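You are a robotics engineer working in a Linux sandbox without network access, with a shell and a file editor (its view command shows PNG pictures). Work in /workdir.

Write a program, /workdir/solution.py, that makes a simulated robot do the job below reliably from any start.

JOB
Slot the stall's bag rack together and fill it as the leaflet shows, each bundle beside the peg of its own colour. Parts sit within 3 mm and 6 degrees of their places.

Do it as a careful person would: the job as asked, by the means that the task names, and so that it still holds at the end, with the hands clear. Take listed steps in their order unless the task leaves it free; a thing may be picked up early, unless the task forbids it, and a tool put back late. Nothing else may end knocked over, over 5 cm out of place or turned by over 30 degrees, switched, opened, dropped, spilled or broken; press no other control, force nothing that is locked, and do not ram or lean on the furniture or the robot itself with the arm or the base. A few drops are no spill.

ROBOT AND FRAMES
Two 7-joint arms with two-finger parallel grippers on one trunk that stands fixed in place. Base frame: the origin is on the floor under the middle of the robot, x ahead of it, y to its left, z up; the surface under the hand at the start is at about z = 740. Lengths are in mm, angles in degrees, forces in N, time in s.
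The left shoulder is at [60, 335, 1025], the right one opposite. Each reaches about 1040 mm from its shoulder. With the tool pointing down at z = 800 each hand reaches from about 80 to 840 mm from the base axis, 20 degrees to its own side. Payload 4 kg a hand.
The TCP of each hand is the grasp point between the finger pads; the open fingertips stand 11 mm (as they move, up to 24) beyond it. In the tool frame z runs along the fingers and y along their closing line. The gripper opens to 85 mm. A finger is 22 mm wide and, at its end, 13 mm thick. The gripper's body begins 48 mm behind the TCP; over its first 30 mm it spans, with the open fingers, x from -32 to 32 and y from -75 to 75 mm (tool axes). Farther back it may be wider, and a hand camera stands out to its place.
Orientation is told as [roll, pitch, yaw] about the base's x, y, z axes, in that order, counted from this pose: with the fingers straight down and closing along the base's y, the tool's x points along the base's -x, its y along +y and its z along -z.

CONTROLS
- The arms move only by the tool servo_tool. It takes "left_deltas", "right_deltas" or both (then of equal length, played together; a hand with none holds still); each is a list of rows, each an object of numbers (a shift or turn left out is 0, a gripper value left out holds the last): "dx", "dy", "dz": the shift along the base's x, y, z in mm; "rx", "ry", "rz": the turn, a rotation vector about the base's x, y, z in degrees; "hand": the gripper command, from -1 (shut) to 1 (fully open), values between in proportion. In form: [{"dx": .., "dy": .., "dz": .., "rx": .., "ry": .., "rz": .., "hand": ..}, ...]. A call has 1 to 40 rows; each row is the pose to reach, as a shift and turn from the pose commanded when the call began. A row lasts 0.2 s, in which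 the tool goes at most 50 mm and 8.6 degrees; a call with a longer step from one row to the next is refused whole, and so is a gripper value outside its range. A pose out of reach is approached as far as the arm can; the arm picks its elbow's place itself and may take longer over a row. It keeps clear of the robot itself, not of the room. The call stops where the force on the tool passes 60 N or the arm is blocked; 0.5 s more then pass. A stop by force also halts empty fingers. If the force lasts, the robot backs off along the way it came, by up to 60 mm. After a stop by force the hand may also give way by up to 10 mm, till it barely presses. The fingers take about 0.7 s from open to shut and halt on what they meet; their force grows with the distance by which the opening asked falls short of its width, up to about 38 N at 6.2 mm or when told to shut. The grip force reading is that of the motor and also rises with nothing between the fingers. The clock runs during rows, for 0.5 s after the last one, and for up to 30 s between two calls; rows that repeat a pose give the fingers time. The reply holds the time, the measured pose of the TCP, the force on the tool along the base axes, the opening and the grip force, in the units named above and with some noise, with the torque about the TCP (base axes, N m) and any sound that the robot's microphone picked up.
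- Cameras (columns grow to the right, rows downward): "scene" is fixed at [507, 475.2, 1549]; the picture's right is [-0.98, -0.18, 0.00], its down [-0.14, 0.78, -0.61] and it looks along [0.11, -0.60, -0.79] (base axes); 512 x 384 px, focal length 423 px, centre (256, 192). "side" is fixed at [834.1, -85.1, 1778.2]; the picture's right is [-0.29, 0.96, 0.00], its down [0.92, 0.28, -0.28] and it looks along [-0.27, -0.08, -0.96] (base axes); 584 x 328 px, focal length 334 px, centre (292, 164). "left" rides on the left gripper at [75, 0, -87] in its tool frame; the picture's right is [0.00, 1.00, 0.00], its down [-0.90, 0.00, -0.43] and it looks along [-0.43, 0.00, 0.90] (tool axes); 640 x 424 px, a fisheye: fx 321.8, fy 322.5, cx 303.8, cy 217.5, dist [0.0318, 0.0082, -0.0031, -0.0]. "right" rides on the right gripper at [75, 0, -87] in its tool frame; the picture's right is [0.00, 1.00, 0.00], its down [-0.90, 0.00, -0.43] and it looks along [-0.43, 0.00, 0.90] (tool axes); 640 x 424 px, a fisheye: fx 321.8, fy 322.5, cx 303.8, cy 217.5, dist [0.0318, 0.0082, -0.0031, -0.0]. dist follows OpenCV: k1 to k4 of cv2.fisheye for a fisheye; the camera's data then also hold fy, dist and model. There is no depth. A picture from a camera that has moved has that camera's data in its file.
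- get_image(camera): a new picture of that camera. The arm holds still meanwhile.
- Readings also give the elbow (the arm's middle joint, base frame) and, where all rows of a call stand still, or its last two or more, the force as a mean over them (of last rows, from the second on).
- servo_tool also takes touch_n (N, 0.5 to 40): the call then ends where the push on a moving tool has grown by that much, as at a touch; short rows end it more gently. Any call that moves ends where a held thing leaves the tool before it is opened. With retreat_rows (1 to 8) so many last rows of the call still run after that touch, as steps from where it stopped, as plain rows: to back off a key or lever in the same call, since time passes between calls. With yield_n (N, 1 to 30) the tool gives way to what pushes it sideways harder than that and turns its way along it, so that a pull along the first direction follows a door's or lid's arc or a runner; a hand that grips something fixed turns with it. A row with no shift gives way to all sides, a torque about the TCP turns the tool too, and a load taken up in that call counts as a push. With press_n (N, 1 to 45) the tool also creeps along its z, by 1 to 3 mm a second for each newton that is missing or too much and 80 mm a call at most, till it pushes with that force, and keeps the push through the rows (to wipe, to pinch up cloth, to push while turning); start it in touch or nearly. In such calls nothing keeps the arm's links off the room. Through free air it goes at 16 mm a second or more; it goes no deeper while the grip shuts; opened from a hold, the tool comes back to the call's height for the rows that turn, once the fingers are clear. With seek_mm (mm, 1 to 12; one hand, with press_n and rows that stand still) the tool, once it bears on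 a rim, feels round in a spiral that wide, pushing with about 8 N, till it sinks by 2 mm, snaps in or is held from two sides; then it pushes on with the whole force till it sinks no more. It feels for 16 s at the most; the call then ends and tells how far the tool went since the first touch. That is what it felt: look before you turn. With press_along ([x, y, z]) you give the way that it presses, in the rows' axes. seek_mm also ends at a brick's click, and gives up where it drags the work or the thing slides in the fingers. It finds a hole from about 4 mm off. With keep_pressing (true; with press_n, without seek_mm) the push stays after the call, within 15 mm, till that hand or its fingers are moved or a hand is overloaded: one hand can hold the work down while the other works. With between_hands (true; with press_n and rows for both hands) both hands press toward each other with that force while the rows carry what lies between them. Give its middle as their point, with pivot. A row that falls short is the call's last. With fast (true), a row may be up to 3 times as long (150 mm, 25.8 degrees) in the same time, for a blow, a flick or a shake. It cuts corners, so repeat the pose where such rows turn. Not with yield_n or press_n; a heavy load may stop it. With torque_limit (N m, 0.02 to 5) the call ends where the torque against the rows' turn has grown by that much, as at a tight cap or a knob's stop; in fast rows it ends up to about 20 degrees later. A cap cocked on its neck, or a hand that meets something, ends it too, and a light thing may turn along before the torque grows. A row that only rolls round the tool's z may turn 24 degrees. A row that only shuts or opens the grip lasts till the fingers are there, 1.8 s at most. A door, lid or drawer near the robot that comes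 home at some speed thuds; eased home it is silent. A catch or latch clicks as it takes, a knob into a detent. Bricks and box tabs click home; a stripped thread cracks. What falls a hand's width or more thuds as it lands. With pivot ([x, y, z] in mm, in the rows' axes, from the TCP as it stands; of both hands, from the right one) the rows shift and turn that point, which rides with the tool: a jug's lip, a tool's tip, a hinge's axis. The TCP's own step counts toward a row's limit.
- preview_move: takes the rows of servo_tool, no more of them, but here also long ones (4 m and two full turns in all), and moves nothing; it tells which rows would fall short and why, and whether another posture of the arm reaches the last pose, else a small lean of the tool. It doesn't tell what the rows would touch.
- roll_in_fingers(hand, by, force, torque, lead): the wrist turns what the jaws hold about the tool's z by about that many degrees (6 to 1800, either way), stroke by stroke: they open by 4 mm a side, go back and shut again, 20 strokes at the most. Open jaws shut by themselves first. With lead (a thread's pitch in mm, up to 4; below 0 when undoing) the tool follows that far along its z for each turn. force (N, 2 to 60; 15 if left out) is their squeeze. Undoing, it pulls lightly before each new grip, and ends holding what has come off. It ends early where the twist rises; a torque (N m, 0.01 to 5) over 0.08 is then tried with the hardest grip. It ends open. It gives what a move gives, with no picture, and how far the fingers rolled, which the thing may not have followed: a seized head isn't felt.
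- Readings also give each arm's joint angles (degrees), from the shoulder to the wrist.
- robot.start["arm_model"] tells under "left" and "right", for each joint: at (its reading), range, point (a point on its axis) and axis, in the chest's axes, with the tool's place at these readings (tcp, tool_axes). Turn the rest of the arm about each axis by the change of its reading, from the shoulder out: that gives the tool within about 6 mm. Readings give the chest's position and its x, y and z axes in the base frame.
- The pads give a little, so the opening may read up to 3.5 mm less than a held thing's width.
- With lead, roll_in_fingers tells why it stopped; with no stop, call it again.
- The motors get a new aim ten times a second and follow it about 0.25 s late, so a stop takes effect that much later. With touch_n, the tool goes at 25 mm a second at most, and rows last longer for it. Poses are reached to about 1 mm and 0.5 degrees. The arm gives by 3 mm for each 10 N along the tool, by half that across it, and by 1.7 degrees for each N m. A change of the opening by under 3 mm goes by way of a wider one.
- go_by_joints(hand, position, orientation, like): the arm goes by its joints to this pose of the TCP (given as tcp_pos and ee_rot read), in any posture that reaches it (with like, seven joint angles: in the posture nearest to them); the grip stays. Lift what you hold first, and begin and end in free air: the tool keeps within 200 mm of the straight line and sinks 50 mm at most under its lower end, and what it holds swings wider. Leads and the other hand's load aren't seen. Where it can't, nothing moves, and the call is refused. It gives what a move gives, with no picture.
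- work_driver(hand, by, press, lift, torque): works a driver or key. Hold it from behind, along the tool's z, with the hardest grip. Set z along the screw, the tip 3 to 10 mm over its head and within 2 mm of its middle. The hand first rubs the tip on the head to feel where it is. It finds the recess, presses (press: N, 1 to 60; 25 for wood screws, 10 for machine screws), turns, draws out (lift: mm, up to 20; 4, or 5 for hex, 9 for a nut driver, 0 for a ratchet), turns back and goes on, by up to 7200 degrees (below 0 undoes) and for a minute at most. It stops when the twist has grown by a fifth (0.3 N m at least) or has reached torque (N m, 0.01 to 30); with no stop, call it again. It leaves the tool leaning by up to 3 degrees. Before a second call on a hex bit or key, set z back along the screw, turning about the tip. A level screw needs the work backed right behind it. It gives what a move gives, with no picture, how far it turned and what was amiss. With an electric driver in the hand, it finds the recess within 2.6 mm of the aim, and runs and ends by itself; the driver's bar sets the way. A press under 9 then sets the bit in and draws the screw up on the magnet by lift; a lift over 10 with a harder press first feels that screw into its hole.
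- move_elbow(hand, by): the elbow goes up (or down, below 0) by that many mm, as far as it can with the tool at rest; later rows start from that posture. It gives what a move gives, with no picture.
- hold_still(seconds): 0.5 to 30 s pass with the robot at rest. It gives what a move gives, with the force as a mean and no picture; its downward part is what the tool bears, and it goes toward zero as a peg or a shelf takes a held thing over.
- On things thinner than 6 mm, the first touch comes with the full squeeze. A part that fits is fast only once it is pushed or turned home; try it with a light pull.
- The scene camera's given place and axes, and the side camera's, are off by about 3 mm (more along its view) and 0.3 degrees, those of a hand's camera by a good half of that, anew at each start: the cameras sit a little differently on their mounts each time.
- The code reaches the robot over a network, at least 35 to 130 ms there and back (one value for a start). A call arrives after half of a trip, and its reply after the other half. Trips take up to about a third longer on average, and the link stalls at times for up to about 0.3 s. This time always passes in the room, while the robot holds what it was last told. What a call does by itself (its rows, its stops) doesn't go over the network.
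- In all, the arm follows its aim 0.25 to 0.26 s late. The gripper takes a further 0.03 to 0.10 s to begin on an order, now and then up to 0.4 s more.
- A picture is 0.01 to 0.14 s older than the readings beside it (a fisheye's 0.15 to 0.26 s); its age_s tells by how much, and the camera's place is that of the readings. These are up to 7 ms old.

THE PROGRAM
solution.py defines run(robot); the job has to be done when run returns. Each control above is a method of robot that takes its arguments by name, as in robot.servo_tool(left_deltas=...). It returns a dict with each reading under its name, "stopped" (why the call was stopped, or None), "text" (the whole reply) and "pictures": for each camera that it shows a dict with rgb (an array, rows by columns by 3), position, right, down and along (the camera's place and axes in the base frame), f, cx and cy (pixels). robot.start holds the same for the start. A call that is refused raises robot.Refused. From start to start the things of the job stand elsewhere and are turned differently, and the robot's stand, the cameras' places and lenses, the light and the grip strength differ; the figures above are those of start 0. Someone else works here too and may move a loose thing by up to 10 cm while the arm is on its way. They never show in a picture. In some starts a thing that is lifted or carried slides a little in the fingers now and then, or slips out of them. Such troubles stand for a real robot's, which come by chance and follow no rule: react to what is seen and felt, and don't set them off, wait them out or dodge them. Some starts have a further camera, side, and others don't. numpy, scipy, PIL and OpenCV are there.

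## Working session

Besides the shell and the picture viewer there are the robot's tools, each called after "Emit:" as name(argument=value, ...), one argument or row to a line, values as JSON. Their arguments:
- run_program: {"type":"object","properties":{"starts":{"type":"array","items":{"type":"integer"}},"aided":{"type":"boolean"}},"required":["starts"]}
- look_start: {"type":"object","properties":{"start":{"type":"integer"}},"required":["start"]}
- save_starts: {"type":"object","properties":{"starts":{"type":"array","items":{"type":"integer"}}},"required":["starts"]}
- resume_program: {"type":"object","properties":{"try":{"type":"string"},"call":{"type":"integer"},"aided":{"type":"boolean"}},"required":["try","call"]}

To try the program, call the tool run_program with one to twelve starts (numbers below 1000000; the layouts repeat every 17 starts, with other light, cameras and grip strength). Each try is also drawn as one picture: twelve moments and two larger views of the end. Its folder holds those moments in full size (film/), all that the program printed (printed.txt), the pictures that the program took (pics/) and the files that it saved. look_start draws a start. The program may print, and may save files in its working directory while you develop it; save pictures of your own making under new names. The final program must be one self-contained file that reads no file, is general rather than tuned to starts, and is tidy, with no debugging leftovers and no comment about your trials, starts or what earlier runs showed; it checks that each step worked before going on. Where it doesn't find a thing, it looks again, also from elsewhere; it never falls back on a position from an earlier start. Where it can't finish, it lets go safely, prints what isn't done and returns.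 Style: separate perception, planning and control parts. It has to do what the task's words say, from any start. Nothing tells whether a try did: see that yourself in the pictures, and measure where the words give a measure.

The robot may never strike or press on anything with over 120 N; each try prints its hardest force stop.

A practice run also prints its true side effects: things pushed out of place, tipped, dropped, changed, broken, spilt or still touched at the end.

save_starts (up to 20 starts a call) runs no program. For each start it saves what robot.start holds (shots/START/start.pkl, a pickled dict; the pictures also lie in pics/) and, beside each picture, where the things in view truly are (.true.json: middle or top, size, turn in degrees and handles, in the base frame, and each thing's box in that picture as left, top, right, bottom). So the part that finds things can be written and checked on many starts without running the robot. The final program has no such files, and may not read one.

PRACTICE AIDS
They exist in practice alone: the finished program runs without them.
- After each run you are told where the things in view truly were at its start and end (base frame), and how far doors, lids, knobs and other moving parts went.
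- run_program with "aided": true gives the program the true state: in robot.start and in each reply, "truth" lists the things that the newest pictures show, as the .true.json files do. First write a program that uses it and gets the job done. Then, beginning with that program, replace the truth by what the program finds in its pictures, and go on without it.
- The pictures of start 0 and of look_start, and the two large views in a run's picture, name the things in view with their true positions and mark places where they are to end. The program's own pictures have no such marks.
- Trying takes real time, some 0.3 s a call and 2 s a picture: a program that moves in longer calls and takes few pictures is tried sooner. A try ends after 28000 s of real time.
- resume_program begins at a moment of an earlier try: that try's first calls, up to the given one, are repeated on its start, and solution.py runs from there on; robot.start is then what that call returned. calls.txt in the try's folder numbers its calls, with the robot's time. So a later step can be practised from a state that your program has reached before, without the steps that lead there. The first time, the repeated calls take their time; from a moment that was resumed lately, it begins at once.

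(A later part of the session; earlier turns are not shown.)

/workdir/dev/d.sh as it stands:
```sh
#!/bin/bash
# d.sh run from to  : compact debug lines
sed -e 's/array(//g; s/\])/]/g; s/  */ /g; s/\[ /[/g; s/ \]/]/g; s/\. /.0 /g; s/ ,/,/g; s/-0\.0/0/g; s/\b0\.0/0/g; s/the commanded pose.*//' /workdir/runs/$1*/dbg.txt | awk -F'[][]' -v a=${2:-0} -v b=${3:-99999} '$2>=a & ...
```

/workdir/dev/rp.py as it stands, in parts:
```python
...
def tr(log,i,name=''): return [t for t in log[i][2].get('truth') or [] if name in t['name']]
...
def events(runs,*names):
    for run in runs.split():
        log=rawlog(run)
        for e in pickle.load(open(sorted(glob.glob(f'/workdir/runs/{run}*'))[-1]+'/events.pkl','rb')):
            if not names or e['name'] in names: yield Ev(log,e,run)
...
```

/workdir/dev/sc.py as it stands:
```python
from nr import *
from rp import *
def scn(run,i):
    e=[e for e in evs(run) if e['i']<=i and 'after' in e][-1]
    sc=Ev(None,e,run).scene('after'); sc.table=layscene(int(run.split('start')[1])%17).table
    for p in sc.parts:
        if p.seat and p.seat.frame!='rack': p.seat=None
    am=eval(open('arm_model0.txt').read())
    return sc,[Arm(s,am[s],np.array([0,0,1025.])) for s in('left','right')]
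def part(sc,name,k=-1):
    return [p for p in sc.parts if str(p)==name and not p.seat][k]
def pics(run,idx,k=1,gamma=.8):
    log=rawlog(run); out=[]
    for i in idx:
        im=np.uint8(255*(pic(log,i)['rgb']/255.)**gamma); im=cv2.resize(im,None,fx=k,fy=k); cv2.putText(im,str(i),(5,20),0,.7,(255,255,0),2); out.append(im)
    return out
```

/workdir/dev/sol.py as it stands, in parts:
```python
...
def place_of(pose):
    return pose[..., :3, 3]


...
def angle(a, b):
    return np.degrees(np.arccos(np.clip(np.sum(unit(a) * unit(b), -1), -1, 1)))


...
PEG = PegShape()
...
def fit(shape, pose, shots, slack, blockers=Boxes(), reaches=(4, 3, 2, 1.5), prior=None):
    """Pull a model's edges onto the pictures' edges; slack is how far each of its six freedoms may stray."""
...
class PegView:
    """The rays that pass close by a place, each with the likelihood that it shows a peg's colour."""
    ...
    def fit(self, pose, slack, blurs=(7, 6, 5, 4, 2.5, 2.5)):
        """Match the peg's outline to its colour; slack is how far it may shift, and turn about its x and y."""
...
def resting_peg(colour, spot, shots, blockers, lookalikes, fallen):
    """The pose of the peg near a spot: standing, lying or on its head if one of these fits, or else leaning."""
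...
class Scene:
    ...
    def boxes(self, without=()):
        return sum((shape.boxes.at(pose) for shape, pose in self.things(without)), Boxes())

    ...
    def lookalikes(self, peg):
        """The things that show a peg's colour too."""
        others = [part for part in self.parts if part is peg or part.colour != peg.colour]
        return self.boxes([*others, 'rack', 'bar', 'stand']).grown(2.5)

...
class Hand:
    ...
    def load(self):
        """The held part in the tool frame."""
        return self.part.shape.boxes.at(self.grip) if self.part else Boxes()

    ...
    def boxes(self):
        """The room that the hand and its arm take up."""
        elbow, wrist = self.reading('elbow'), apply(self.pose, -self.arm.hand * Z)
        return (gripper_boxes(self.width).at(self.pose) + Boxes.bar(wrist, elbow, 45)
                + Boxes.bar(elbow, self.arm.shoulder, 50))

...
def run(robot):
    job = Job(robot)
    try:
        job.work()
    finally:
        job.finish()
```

View /workdir/v/a.png

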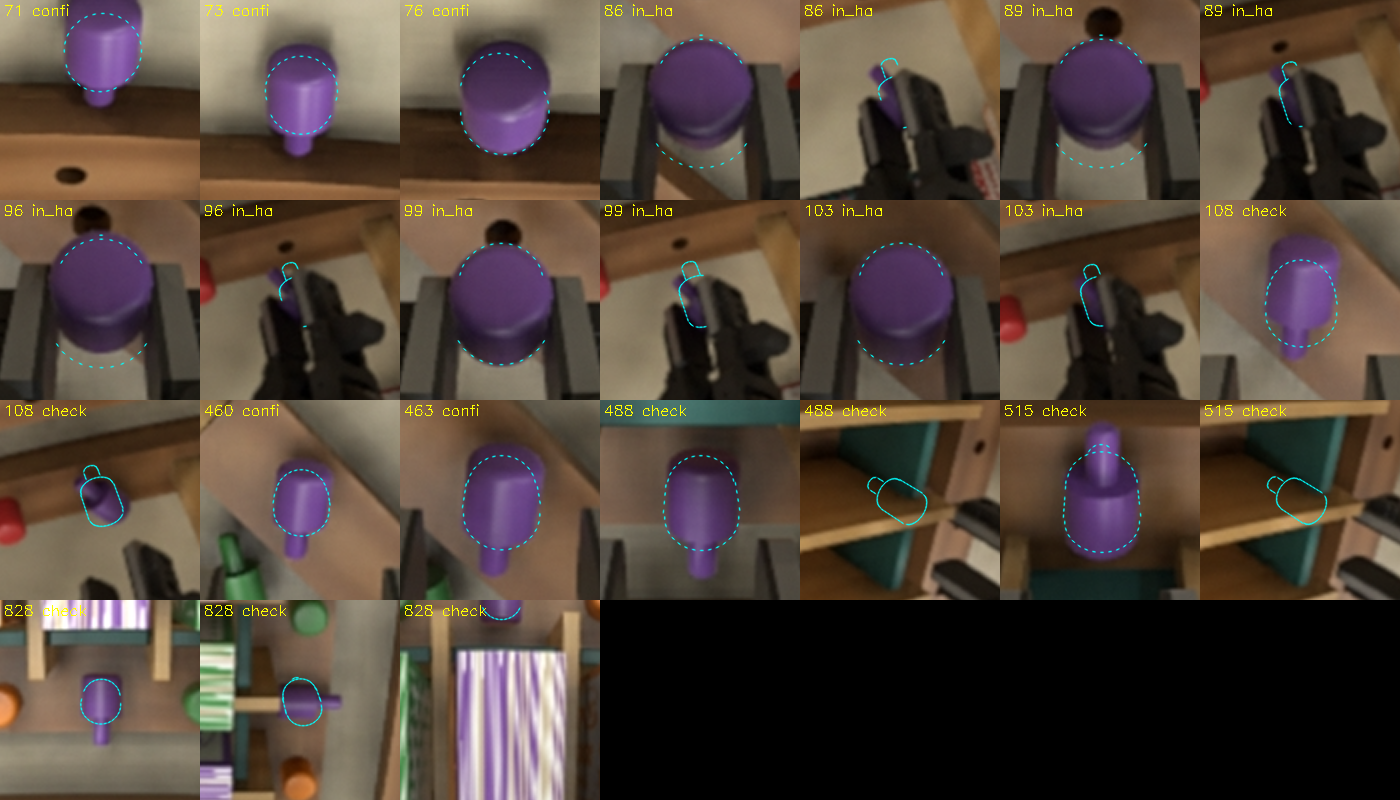

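```bash
cd /workdir/dev; sed -n '/^class PegView/,$p' ../src/35_find.py
```

```text
class PegView:
    """The rays that pass close by a place, each with the likelihood that it shows a peg's colour."""

    def __init__(self, colour, centre, shots, blockers, lookalikes):
        grid = np.stack(np.meshgrid(*[np.arange(-34, 35, 2.0)] * 2), -1).reshape(-1, 2)
        grid = grid[length(grid) < 33]
        self.blockers, self.eyes, rows = blockers, [shot.eye for shot in shots], []
        for index, shot in enumerate(shots):
            points = apply(shift(*centre) @ turn(swing(Z, shot.eye - centre)), np.c_[grid, 0 * grid[:, 0]])
            points = points[shot.sees(points + 8 * unit(shot.eye - points), blockers.grown(1.0))]
            pixels = shot.project(points)[0]
            clear = sample(np.float32(shot.covered(lookalikes)), pixels) < 0.1
            rows.append(np.c_[points, unit(points - shot.eye), sample(shot.paint(colour), pixels),
                              np.full(len(points), index)][clear])
        rows = np.vstack(rows)
        self.points, self.rays, self.paint, self.shot = rows[:, :3], rows[:, 3:6], rows[:, 6], rows[:, 7].astype(int)

    def outline(self, middle, axis, radius, half):
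        """The signed distance of each ray from the outline of a cylinder."""
        offset = self.points - middle
        cosine = self.rays @ axis
        sine = np.sqrt(np.maximum(1 - cosine ** 2, 1e-6))
        depth = np.sum(offset * self.rays, 1)
        along = (offset @ axis - depth * cosine) / sine
        across = np.sqrt(np.maximum(np.sum(offset ** 2, 1) - depth ** 2 - along ** 2, 1e-6))
        beyond, short = abs(along) - half * sine, radius * abs(cosine) + 0.2
        u, v = np.maximum(beyond, 0) / short, across / radius
        k = np.hypot(u, v)
        return np.maximum((k - 1) * k / np.hypot(u / short, v / radius), beyond - short)

    def silhouette(self, pose, stems, blur):
        axis, middle = pose[:3, 2], place_of(pose)
        head = self.outline(middle, axis, PEG.RADIUS, PEG.HALF)
        stem = self.outline(middle + axis * (PEG.TIP - PEG.HALF) / 2, axis, PEG.STEM_RADIUS, (-PEG.TIP - PEG.HALF) / 2)
        return np.clip(0.5 - np.minimum(head, np.where(stems, stem, np.inf)) / blur, 0, 1)

    def fit(self, pose, slack, blurs=(7, 6, 5, 4, 2.5, 2.5)):
        """Match the peg's outline to its colour; slack is how far it may shift, and turn about its x and y."""
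        prior, stiffness = pose, 1 / np.maximum(slack, 1e-3) ** 2

        def moved(five):
            return shift(*five[:3]) @ prior @ turn([*five[3:], 0])

        five, overlap = np.zeros(5), 0.0
        for blur in blurs:
            stem = apply(moved(five), [(0, 0, PEG.TIP + 6)])
            stems = np.array([not self.blockers.grown(-1.0).hide(eye, stem)[0] for eye in self.eyes])[self.shot]
            drawn = self.silhouette(moved(five), stems, blur)
            rows = np.array([self.silhouette(moved(five + step), stems, blur) - drawn for step in 0.3 * np.eye(5)]) / 0.3
            five = five + np.linalg.solve(rows @ rows.T + np.diag(stiffness), rows @ (self.paint - drawn) - stiffness * five)
            overlap = 2 * drawn @ self.paint / (drawn @ drawn + self.paint @ self.paint + 1e-6)
        return Match(moved(five), float(overlap), int(drawn @ self.paint))


def peg_pose(middle, axis):
    """A peg's pose with its y level, so that fingers from above close along it."""
    heading = np.degrees(np.arctan2(axis[1], axis[0])) if abs(axis[2]) < 0.999 else 0.0
    return level(*middle, heading) @ turn(Y, angle(Z, axis))


def find_peg(colour, shots, area, blockers, lookalikes, fallen):
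    """The best match for a peg in any pose, from the blobs of its colour that the pictures agree on."""
    heights = TABLE + np.arange(10, 100, 5.0)
    spots, layers = [], []
    for shot in shots:
        paint = shot.paint(colour) * ~shot.covered(lookalikes)
        scale = shot.focal[0] / (shot.eye[2] - TABLE)
        layers.append(cv2.GaussianBlur(paint, (0, 0), 4 * scale))
        _, _, stats, middles = cv2.connectedComponentsWithStats(np.uint8(layers[-1] > 0.45))
        for ray in shot.rays(middles[1:][stats[1:, cv2.CC_STAT_AREA] > 30 * scale ** 2]):
            spots.extend(shot.eye + ray * ((heights - shot.eye[2]) / ray[2])[:, None])
    spots = np.array([spot for spot in spots if area[0] < spot[0] < area[1] and area[2] < spot[1] < area[3]])
    if not len(spots):
        return None
    votes = sum(shot.sees(spots, blockers) * (sample(layer, shot.project(spots)[0]) - 0.3)
                for shot, layer in zip(shots, layers))
    votes = votes - 0.004 * (spots[:, 2] - TABLE) - 10 * (blockers.distances(spots).min(1, initial=99) < 3)
    return resting_peg(colour, spots[np.argmax(votes)], shots, blockers, lookalikes, fallen)


def resting_peg(colour, spot, shots, blockers, lookalikes, fallen):
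    """The pose of the peg near a spot: standing, lying or on its head if one of these fits, or else leaning."""
    view = PegView(colour, spot, shots, blockers, lookalikes)
    column = np.c_[np.tile(spot[:2], (130, 1)), TABLE + np.arange(130)]
    filled = blockers.grown(np.array([2, 2, 0])).distances(column).min(1, initial=9) < 0.5
    guesses = [(Z, TABLE - PEG.TIP)]
    for floor in [TABLE, *column[:-1, 2][filled[:-1] & ~filled[1:]]]:
        guesses += [(turn(Z, heading)[:3, 0], floor + PEG.RADIUS) for heading in range(0, 360, 45)]
        guesses += [(-Z, floor + PEG.HALF)] + [(Z, floor + PEG.HALF), (Z, floor - PEG.TIP)] * int(floor > TABLE)
    ray = unit(sum(unit(eye - spot) for eye in view.eyes))
    matches = [view.fit(peg_pose(spot + ray * (z - spot[2]) / ray[2], axis), (8, 8, 0, 20 * (axis[2] == 0), 0))
               for axis, z in guesses]

    def merit(match):
        underside = place_of(match.pose) - 8 * Z
        unlikely = match.pose[2, 2] > 0.5 if fallen else match.pose[2, 2] < -0.5
        return match.support - 0.05 * unlikely - (blockers.distances(underside[None]).min() == 0)

    stable = max(matches, key=merit)
    leaning = max((view.fit(stable.pose @ turn(lean), (6, 6, 4, 20, 20)) for lean in (30 * X, -30 * X, 30 * Y, -30 * Y)),
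                  key=lambda match: match.support)
    best = leaning if leaning.support > stable.support + 0.05 and 20 < angle(Z, leaning.pose[:3, 2]) < 160 else stable
    return Match(peg_pose(place_of(best.pose), best.pose[:3, 2]), best.support, best.count)
```

```bash
cd /workdir/dev; cat > /tmp/a.py <<'EOF'
import sys; sys.path.insert(0,'/workdir/dev')
from sc import *
import os,time
np.set_printoptions(precision=2,suppress=True,linewidth=200)
runs=' '.join(sys.argv[1:])
n=0;T=0
for e in events(runs,'confirm','check_place'):
    if e.part().shape is not PEG: continue
    sc,ob,a=e.load(); p=a[0]; shots=[x for x in a if isinstance(x,list)][0]
    pose=sc.pose(p.place if e.name=='confirm' else a[1])
    slack=np.array([3,1.9,1.9,1.9,1.9,1.9]) if e.name!='confirm' else np.array([4, 4, 0.5, 0, 0, 0]) if abs(pose[2, 2]) > 0.95 else np.array([0.7, 4, 4, 15, 1, 0])
    bl=sc.boxes([p]); t=time.time()
    view=PegView(p.colour,place_of(pose),shots,bl,sc.lookalikes(p))
    blob=view.fit(pose,np.r_[abs(pose[:3,:3])@slack[:3],slack[3:5]])
    r=resting_peg(p.colour,place_of(blob.pose),shots,bl,sc.lookalikes(p),False); T+=time.time()-t; n+=1
    tt=[t for k in (e.i-1,e.i) for t in tr(e.log,k,p.colour+' marker')]
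    da=angle(r.pose[:3,2],blob.pose[:3,2])
    if da>20 and r.support>blob.support or tt and abs(min(angle(pose[:3,2],Z),180-angle(pose[:3,2],Z))-min(tt[0]['tilt'],180-tt[0]['tilt']))>20:
        print(e.run[4:],e.i,e.name[:5],p.colour,len(shots),'blob %.2f %d tilt %.0f | rival %.2f tilt %.0f turn %.0f'%(blob.support,blob.count,angle(blob.pose[:3,2],Z),r.support,angle(r.pose[:3,2],Z),da),'truth',tt and tt[0]['tilt'], '***' if r.support-blob.support>0.03 else '')
print(n,T/n)
EOF
(OMP_NUM_THREADS=1 python3 /tmp/a.py 019_start101 019_start86 019_start89 019_start97 018_start70 018_start76 > /tmp/o1 &  OMP_NUM_THREADS=1 python3 /tmp/a.py 019_start91 019_start92 019_start95 018_start73 >/tmp/o2; wait); cat /tmp/o1 /tmp/o2
```

```text
start101 71 confi purple 1 blob 0.90 84 tilt 50 | rival 0.98 tilt 90 turn 40 truth 90 ***
start101 73 confi purple 1 blob 0.88 91 tilt 51 | rival 0.98 tilt 90 turn 39 truth 90 ***
start101 76 confi purple 1 blob 0.99 89 tilt 51 | rival 0.99 tilt 90 turn 39 truth 90 
start101 108 check purple 2 blob 0.88 189 tilt 2 | rival 0.95 tilt 90 turn 91 truth 80 ***
start101 399 confi green 1 blob 0.88 77 tilt 0 | rival 0.98 tilt 22 turn 22 truth [] ***
start101 402 confi green 1 blob 0.91 86 tilt 0 | rival 0.98 tilt 21 turn 21 truth [] ***
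start101 460 confi purple 1 blob 0.87 93 tilt 0 | rival 0.98 tilt 90 turn 90 truth 80 ***
start101 463 confi purple 1 blob 0.90 99 tilt 0 | rival 0.98 tilt 90 turn 90 truth 80 ***
start101 488 check purple 2 blob 0.91 93 tilt 0 | rival 0.95 tilt 90 turn 90 truth 90 ***
start101 491 confi purple 1 blob 0.91 107 tilt 0 | rival 0.98 tilt 90 turn 90 truth 90 ***
start101 494 confi purple 1 blob 0.92 109 tilt 0 | rival 0.98 tilt 90 turn 90 truth 90 ***
start101 515 check purple 2 blob 0.91 107 tilt 1 | rival 0.98 tilt 90 turn 89 truth 90 ***
start101 828 check purple 3 blob 0.85 194 tilt 2 | rival 0.97 tilt 90 turn 92 truth 90 ***
start86 387 confi purple 1 blob 0.93 79 tilt 0 | rival 0.98 tilt 180 turn 180 truth 0 ***
start89 617 check red 2 blob 0.91 74 tilt 1 | rival 0.98 tilt 21 turn 20 truth [] ***
start97 503 confi green 1 blob 0.95 90 tilt 0 | rival 0.96 tilt 90 turn 90 truth [] 
start70 401 confi orange 1 blob 0.83 63 tilt 0 | rival 0.90 tilt 180 turn 180 truth 0 ***
start70 404 confi orange 1 blob 0.86 3 tilt 0 | rival 0.97 tilt 90 turn 90 truth 0 ***
start76 386 confi orange 1 blob 0.92 93 tilt 0 | rival 0.97 tilt 90 turn 90 truth 0 ***
144 0.7493743482563231
start92 387 confi green 1 blob 0.98 76 tilt 0 | rival 0.98 tilt 90 turn 90 truth [] 
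start92 1006 check green 2 blob 0.83 66 tilt 2 | rival 0.94 tilt 22 turn 21 truth [] ***
start92 1008 confi red 1 blob 0.97 91 tilt 180 | rival 0.97 tilt 140 turn 40 truth [] 
start95 95 confi red 1 blob 0.93 107 tilt 127 | rival 0.97 tilt 90 turn 37 truth [] ***
start95 98 confi red 1 blob 0.94 106 tilt 127 | rival 0.96 tilt 90 turn 37 truth [] 
start95 130 confi red 1 blob 0.94 109 tilt 126 | rival 0.97 tilt 79 turn 47 truth [] ***
start95 469 confi green 1 blob 0.83 67 tilt 0 | rival 0.99 tilt 23 turn 23 truth [] ***
start95 544 confi red 1 blob 0.96 115 tilt 121 | rival 0.97 tilt 90 turn 31 truth [] 
start95 577 confi red 1 blob 0.95 112 tilt 116 | rival 0.97 tilt 90 turn 27 truth [] 
123 0.6947770971592849
```

```bash
cd /workdir/dev; cat > /tmp/a.py <<'EOF'
import sys; sys.path.insert(0,'/workdir/dev')
from sc import *
import os,time
np.set_printoptions(precision=2,suppress=True,linewidth=200)
runs=' '.join(sys.argv[1:])
n=0;T=0
for e in events(runs,'confirm','check_place'):
    if e.part().shape is not PEG: continue
    sc,ob,a=e.load(); p=a[0]; shots=[x for x in a if isinstance(x,list)][0]
    pose=sc.pose(p.place if e.name=='confirm' else a[1])
    slack=np.array([3,1.9,1.9,1.9,1.9,1.9]) if e.name!='confirm' else np.array([4, 4, 0.5, 0, 0, 0]) if abs(pose[2, 2]) > 0.95 else np.array([0.7, 4, 4, 15, 1, 0])
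    bl=sc.boxes([p]); t=time.time()
    view=PegView(p.colour,place_of(pose),shots,bl,sc.lookalikes(p))
    blob=view.fit(pose,np.r_[abs(pose[:3,:3])@slack[:3],slack[3:5]])
    r=resting_peg(p.colour,place_of(blob.pose),shots,bl,sc.lookalikes(p),False); T+=time.time()-t; n+=1
    tt=[t for k in (e.i-1,e.i) for t in tr(e.log,k,p.colour+' marker')]
    da=angle(r.pose[:3,2],blob.pose[:3,2])
    if da>20 and r.support>blob.support or tt and abs(min(angle(pose[:3,2],Z),180-angle(pose[:3,2],Z))-min(tt[0]['tilt'],180-tt[0]['tilt']))>20:
        o=max((fit(PEG,g,shots,slack,bl,prior=pose) for g in (pose,blob.pose)),key=lambda m:m.support)
        o2=fit(PEG,r.pose,shots,np.array([1.5,1.5,1.5,3,3,0]),bl,(3,2,1.5))
        print(e.run[4:],e.i,e.name[:5],p.colour,len(shots),'blob %.2f %d tilt %.0f out %.2f %d| rival %.2f tilt %.0f out %.2f %d turn %.0f'%(blob.support,blob.count,angle(blob.pose[:3,2],Z),o.support,o.count,r.support,angle(r.pose[:3,2],Z),o2.support,o2.count,da),'truth',tt and tt[0]['tilt'], '***' if r.support-blob.support>0.02 and o2.support>o.support+.1 else '')
print(n,T/n)
EOF
(OMP_NUM_THREADS=1 python3 /tmp/a.py 019_start101 019_start86 019_start89 019_start97 018_start70 018_start76 > /tmp/o1 &  OMP_NUM_THREADS=1 python3 /tmp/a.py 019_start91 019_start92 019_start95 018_start73 018_start60 018_start68 018_start78 018_start80 >/tmp/o2; wait); cat /tmp/o1 /tmp/o2;  W=200 ./d.sh 019_start95 20 160 | grep -v "confirm .* bundle\|confirm sign\|confirm post\|register\|confirm wall\|confirm side" | sed 's/stopped in row.*//' | awk '/MOVE red peg/{p=1} p' | head -40
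```

```text
start101 71 confi purple 1 blob 0.90 84 tilt 50 out 0.25 28| rival 0.98 tilt 90 out 0.94 36 turn 40 truth 90 ***
start101 73 confi purple 1 blob 0.88 91 tilt 51 out 0.46 28| rival 0.98 tilt 90 out 1.00 49 turn 39 truth 90 ***
start101 76 confi purple 1 blob 0.99 89 tilt 51 out 0.69 29| rival 0.99 tilt 90 out 0.95 38 turn 39 truth 90 
start101 108 check purple 2 blob 0.88 189 tilt 2 out 0.50 48| rival 0.95 tilt 90 out 0.81 99 turn 91 truth 80 ***
start101 399 confi green 1 blob 0.88 77 tilt 0 out 1.00 37| rival 0.98 tilt 22 out 0.90 21 turn 22 truth [] 
start101 402 confi green 1 blob 0.91 86 tilt 0 out 1.00 27| rival 0.98 tilt 21 out 1.00 21 turn 21 truth [] 
start101 460 confi purple 1 blob 0.87 93 tilt 0 out 0.80 20| rival 0.98 tilt 90 out 0.75 51 turn 90 truth 80 
start101 463 confi purple 1 blob 0.90 99 tilt 0 out 0.68 22| rival 0.98 tilt 90 out 0.69 52 turn 90 truth 80 
start101 488 check purple 2 blob 0.91 93 tilt 0 out 0.50 36| rival 0.95 tilt 90 out 0.84 49 turn 90 truth 90 ***
start101 491 confi purple 1 blob 0.91 107 tilt 0 out 0.70 37| rival 0.98 tilt 90 out 0.91 54 turn 90 truth 90 ***
start101 494 confi purple 1 blob 0.92 109 tilt 0 out 0.59 39| rival 0.98 tilt 90 out 0.90 58 turn 90 truth 90 ***
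start101 515 check purple 2 blob 0.91 107 tilt 1 out 0.64 39| rival 0.98 tilt 90 out 0.89 57 turn 89 truth 90 ***
start101 828 check purple 3 blob 0.85 194 tilt 2 out 0.44 39| rival 0.97 tilt 90 out 0.80 102 turn 92 truth 90 ***
start86 387 confi purple 1 blob 0.93 79 tilt 0 out 0.94 35| rival 0.98 tilt 180 out 0.43 46 turn 180 truth 0 
start89 617 check red 2 blob 0.91 74 tilt 1 out 0.96 23| rival 0.98 tilt 21 out 0.90 20 turn 20 truth [] 
start97 503 confi green 1 blob 0.95 90 tilt 0 out 0.88 40| rival 0.96 tilt 90 out 0.59 22 turn 90 truth [] 
start70 401 confi orange 1 blob 0.83 63 tilt 0 out 0.97 34| rival 0.90 tilt 180 out 0.68 47 turn 180 truth 0 
start70 404 confi orange 1 blob 0.86 3 tilt 0 out 0.83 12| rival 0.97 tilt 90 out 0.50 12 turn 90 truth 0 
start76 386 confi orange 1 blob 0.92 93 tilt 0 out 0.84 44| rival 0.97 tilt 90 out 0.68 22 turn 90 truth 0 
144 0.8647230184740491
start92 387 confi green 1 blob 0.98 76 tilt 0 out 0.88 34| rival 0.98 tilt 90 out 0.59 39 turn 90 truth [] 
start92 1006 check green 2 blob 0.83 66 tilt 2 out 0.96 23| rival 0.94 tilt 22 out 0.78 23 turn 21 truth [] 
start92 1008 confi red 1 blob 0.97 91 tilt 180 out 0.89 47| rival 0.97 tilt 140 out 0.48 44 turn 40 truth [] 
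start95 95 confi red 1 blob 0.93 107 tilt 127 out 0.47 49| rival 0.97 tilt 90 out 0.88 50 turn 37 truth [] ***
start95 98 confi red 1 blob 0.94 106 tilt 127 out 0.57 54| rival 0.96 tilt 90 out 0.84 51 turn 37 truth [] ***
start95 130 confi red 1 blob 0.94 109 tilt 126 out 0.69 58| rival 0.97 tilt 79 out 0.82 49 turn 47 truth [] ***
start95 469 confi green 1 blob 0.83 67 tilt 0 out 1.00 35| rival 0.99 tilt 23 out 0.93 28 turn 23 truth [] 
start95 544 confi red 1 blob 0.96 115 tilt 121 out 0.76 58| rival 0.97 tilt 90 out 0.82 51 turn 31 truth [] 
start95 577 confi red 1 blob 0.95 112 tilt 116 out 0.45 47| rival 0.97 tilt 90 out 0.90 51 turn 27 truth [] 
start68 463 check green 2 blob 0.84 66 tilt 2 out 0.95 22| rival 0.95 tilt 23 out 0.82 28 turn 21 truth [] 
start80 50 confi purple 1 blob 0.95 101 tilt 90 out 0.83 47| rival 0.96 tilt 0 out 0.71 28 turn 90 truth 90 
start80 76 confi purple 1 blob 0.98 89 tilt 0 out 0.97 35| rival 0.98 tilt 90 out 0.00 0 turn 90 truth 0 
start80 79 confi purple 1 blob 0.97 95 tilt 0 out 0.95 37| rival 0.97 tilt 90 out 0.00 0 turn 90 truth 0 
start80 658 confi green 1 blob 0.95 90 tilt 0 out 0.78 40| rival 0.95 tilt 90 out 0.64 22 turn 90 truth [] 
254 0.7664285823116153
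[92] MOVE red peg right pick None pad [3.0 0 -27.] [-0.9 0 0.5] 7 t 236.2
[95] confirm red peg (0.93, 107, [5.0, 0.3, -4.7, 3.3, -0.1, 0.])
[95] Setback: the red peg has moved
[95] MOVE red peg right pick None pad [-3.0 0 -27.] [0.9 0 0.5] 7 t 255.0
[98] confirm red peg (0.57, 54, [0.3, -0.6, -4.6, -0.1, 0.1, 0.])
[101] sounded [-1.1 -0.4 3.4 0.1 0 -0.1] 0.7
[103] width 0
[105] Setback: the red peg could not be lifted
[119] servo right [3.4 -3.0 -3.1 -0.1 -0.1 -0.1] [0.1 -1.2 0.5] 
[128] confirm red peg (0.88, 657, [4.0, -0.2, 5.7, 1.0, -1.6, -0.])
[128] confirm green peg (0.83, 226, [2.4, 0.1, -0.2, 0, 0, 0.])
[128] confirm purple peg (0.75, 304, [0.4, -0.4, -0.3, -1.3, 0.2, 0.])
[128] confirm orange peg (0.93, 239, [0.1, -0.2, -0.1, 0, 0, 0.])
[128] missing [] ['table', 'rack', 'leaflet', 'bar', 'stand']
[128] MOVE red peg right pick None pad [2.0 0 -27.] [-0.5 0 0.9] 8 t 326.7
[130] confirm red peg (0.69, 58, [0, 1.4, -2.0, -7.2, -0.3, -0.])
[133] sounded [1.0 0.3 4.5 0.1 0.1 -0.3] 0.7
[135] width 0
[137] Setback: the red peg could not be lifted
```

```bash
cd /workdir/dev; for r in 86 89 97; do echo == $r; W=200 ./d.sh 019_start$r | grep -v "confirm .* bundle\|confirm sign\|confirm post\|register\|confirm wall\|confirm side" | sed 's/stopped in row.*//' | grep -B6 "fingers met"; done; echo; W=200 ./d.sh 019_start95 | grep -v "confirm .* bundle\|confirm sign\|register\|confirm wall\|confirm side\|missing\|fallen" | sed 's/stopped in row.*//' | awk '/DROPPED post/{p=1} p' | head -48
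```

```text
== 86
[314] servo right [-2.7 0 -14.8 0 0 0.] [-0.3 -0.3 0.4] 
[318] verify green peg 0.94 49 [-0.4 -0.3 -1.0 -0.6 0 -0.]
[318] MOVE purple peg right pick ('rack', [122.0, -24.0, 10.0], 0) pad [0 0 5.] [0.2 0 -1.] 4 t 703.3
[321] confirm purple peg (0.97, 36, [-1.2, 0.8, -0.1, 0, 0, 0.])
[324] confirm purple peg (0.84, 45, [0.4, -0.6, -0.2, 0, 0, 0.])
[326] servo right [-0.5 0 -4.1 -0.8 0.6 0.1] [0.8 -0.2 0.8] 
[327] Setback: the fingers met something on their way to the purple peg
== 89
[136] servo left [-2.5 -0.1 -14.9 0 0 0.] [-0.5 0.1 0.7] 
[140] verify purple peg 1.0 50 [0.1 -0.1 -1.0 0.2 0 0.]
[140] MOVE green peg left pick None pad [2.0 0 1.] [-1.0 0 -0.] 54 t 370.8
[142] confirm green peg (0.91, 35, [0.1, 0.3, 0, 0.8, -0.2, 0.])
[144] servo left [0.5 -0.3 -13.5 -0.1 0.1 -0.1] [-0.6 -0.1 1.9] 
[144] sounded [0.5 -0.3 -19.5 -0.1 0.1 -0.1] 0.5
[146] Setback: the fingers met something on their way to the green peg
== 97
[371] confirm green peg (0.58, 250, [-0.6, -1.6, 0, 0, 0, 0.])
[371] confirm orange peg (0.71, 234, [-0.4, -1.2, 0.1, 0, 0, 0.])
[371] missing [] ['table', 'rack', 'leaflet', 'bar', 'stand']
[371] MOVE purple peg right pick None pad [-8.0 -8.0 -4.] [1.0 0.2 -0.1] 116 t 788.2
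[373] confirm purple peg (0.75, 48, [0.1, -0.8, -0.4, 7.2, -0.1, 0.])
[376] sounded [0.2 -0.5 7.3 0.1 0.1 -0.] 2.6
[378] Setback: the fingers met something on their way to the purple peg
--
[403] confirm orange peg (0.8, 208, [-0.2, -0.3, 0.2, 0, 0, 0.])
[403] missing [] ['table', 'rack', 'leaflet', 'bar', 'stand']
[403] MOVE purple peg right pick None pad [-3.0 -10.0 -3.] [1.0 0 -0.] 152 t 868.6
[406] confirm purple peg (0.86, 49, [0, -2.2, -0.2, 5.8, 0, 0.])
[409] servo right [0.3 -0.6 -9.4 0 -0.1 0.] [0.4 -0.1 -0.3] 
[409] sounded [0.7 -0.3 -3.4 0 -0.1 0.] 2.6
[411] Setback: the fingers met something on their way to the purple peg

[629] DROPPED post row 6
[629] LOST post width 0 at [652.0 61.0 934.]
[629] Setback: the post slipped out
[652] confirm post (0.63, 300, [0.5, 0, -0.1, 0.1, -0.1, 0.2])
[661] FOUND post ([754., 22., 749.], [03, -1.0, 0.], 'table', True, 0)
[661] MOVE post right pick ('rack', [-60.0, 132.0, 56.0], 0) pad [1.0 0 42.] [0.3 0 -0.9] 3 t 1523.4
[663] confirm post (0.94, 63, [0.7, 1.0, -0.1, 0.3, 0.1, 0.3])
[666] width 16.1
[673] in hand post 105 (0.83, [1.2, 0, -0.]) (0.83, [1.3, -0.2, 0.]) 
[673] change [2.2 -0.5 -0.7 0.1 0 0.2]
[676] in hand post 107 (0.85, [0.1, -0.7, -0.]) (0.87, [0.1, -0.9, -0.]) 
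[676] change [-0.7 0.7 -0.6 -0.1 0 -0.]
[678] servo right [-4.0 -1.2 -12.5 -0.2 0.1 0.1] [-0.9 -1.0 0.1] 
[678] short 1.1 [1.1 -0.6 1.1]
[680] in hand post 91 (0.79, [-0.2, -0.3, -0.]) (0.78, [-0.2, -0.5, -0.]) 
[680] home True [0.1 -0.3 -0.1 0.3 0 0.2]
[681] servo right [-6.4 0.4 -12.3 0.1 -0.2 -0.1] [0 -0.4 -0.5] 
[685] verify post 0.78 124 [-0.1 0.2 -0.1 0 0 0.8]
[685] MOVE post left None pad [-2.0 -23.0 -1.] [0.2 1.0 0.1] 23 t 1588.2
[688] confirm post (0.83, 76, [-0.3, 0.5, 0, 0, 0.1, 0.7])
[691] servo left [-0.5 -0.5 -3.3 0 -0.1 -0.] [-0.8 0.5 0.5] 
[691] sounded [-2.4 -2.3 1.8 0.1 -0.1 -0.1] 1.0
[693] pressing [-1.7 1.6 5.6]
[694] shoved [-42.0 -23.0 -6.] [-38.0 -23.0 0.] True [0 0 0.5]
[696] Setback: the post had to be slid along
[708] servo right [-2.3 2.7 -3.8 0 -0.2 0.2] [-0.8 1.2 -0.3] 
[719] confirm post (0.87, 115, [-0.3, -0.8, 0.1, -0.1, -0.1, -0.])
[728] FOUND post ([753., 12., 748.], [03, 1.0, 0.], 'table', True, 0)
[728] MOVE post left None pad [2.0 23.0 -1.] [-0.2 -1.0 0.1] 23 t 1711.4
[731] confirm post (0.87, 76, [0.7, 1.0, -0.1, 0, -0.2, 0.7])
[734] sounded [2.0 -0.6 3.8 -0.1 -0.2 -0.1] 1.0
[736] pressing [-2.5 0.9 4.6]
[737] shoved [-46.0 -12.0 -6.] [-48.0 -14.0 0.] True [0.8 0.1 0.6]
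[739] Setback: the post had to be slid along
[762] confirm post (0.74, 141, [-0.4, -0.1, 0, 0.6, 0, -0.5])
[771] FOUND post ([753., 11., 748.], [02, 1.0, 0.], 'table', True, 0)
[771] MOVE post right None pad [2.0 23.0 -1.] [-0.2 -1.0 0.1] 23 t 1855.6
[773] confirm post (0.82, 76, [-0.2, 1.8, 1.1, 0, 0.1, 0.4])
[776] sounded [1.0 -0.5 4.7 0 -0.1 0.] 1.0
[778] pressing [-1.2 -1.4 4.7]
[779] shoved [-47.0 -12.0 -9.] [-48.0 -14.0 0.] True [0 -0.2 -0.3]
[781] Setback: the post had to be slid along
[804] confirm post (0.77, 99, [0, -0.3, 0, 0.1, 0.1, -0.3])
[813] FOUND post ([753., 9., 748.], [02, 1.0, 0.], 'table', True, 0)
[813] MOVE post right None pad [9.0 23.0 -58.] [-0.1 -1.0 0.2] 26 t 1994.8
[814] servo right [4.4 2.5 0 0.1 -0.2 -0.2] [0.3 -1.0 -0.5] 
[815] confirm post (0.94, 86, [0.9, -1.7, 0.1, -0.1, -0.2, -0.1])
[818] sounded [-2.5 -0.3 4.0 0.1 0 -0.2] 1.0
```

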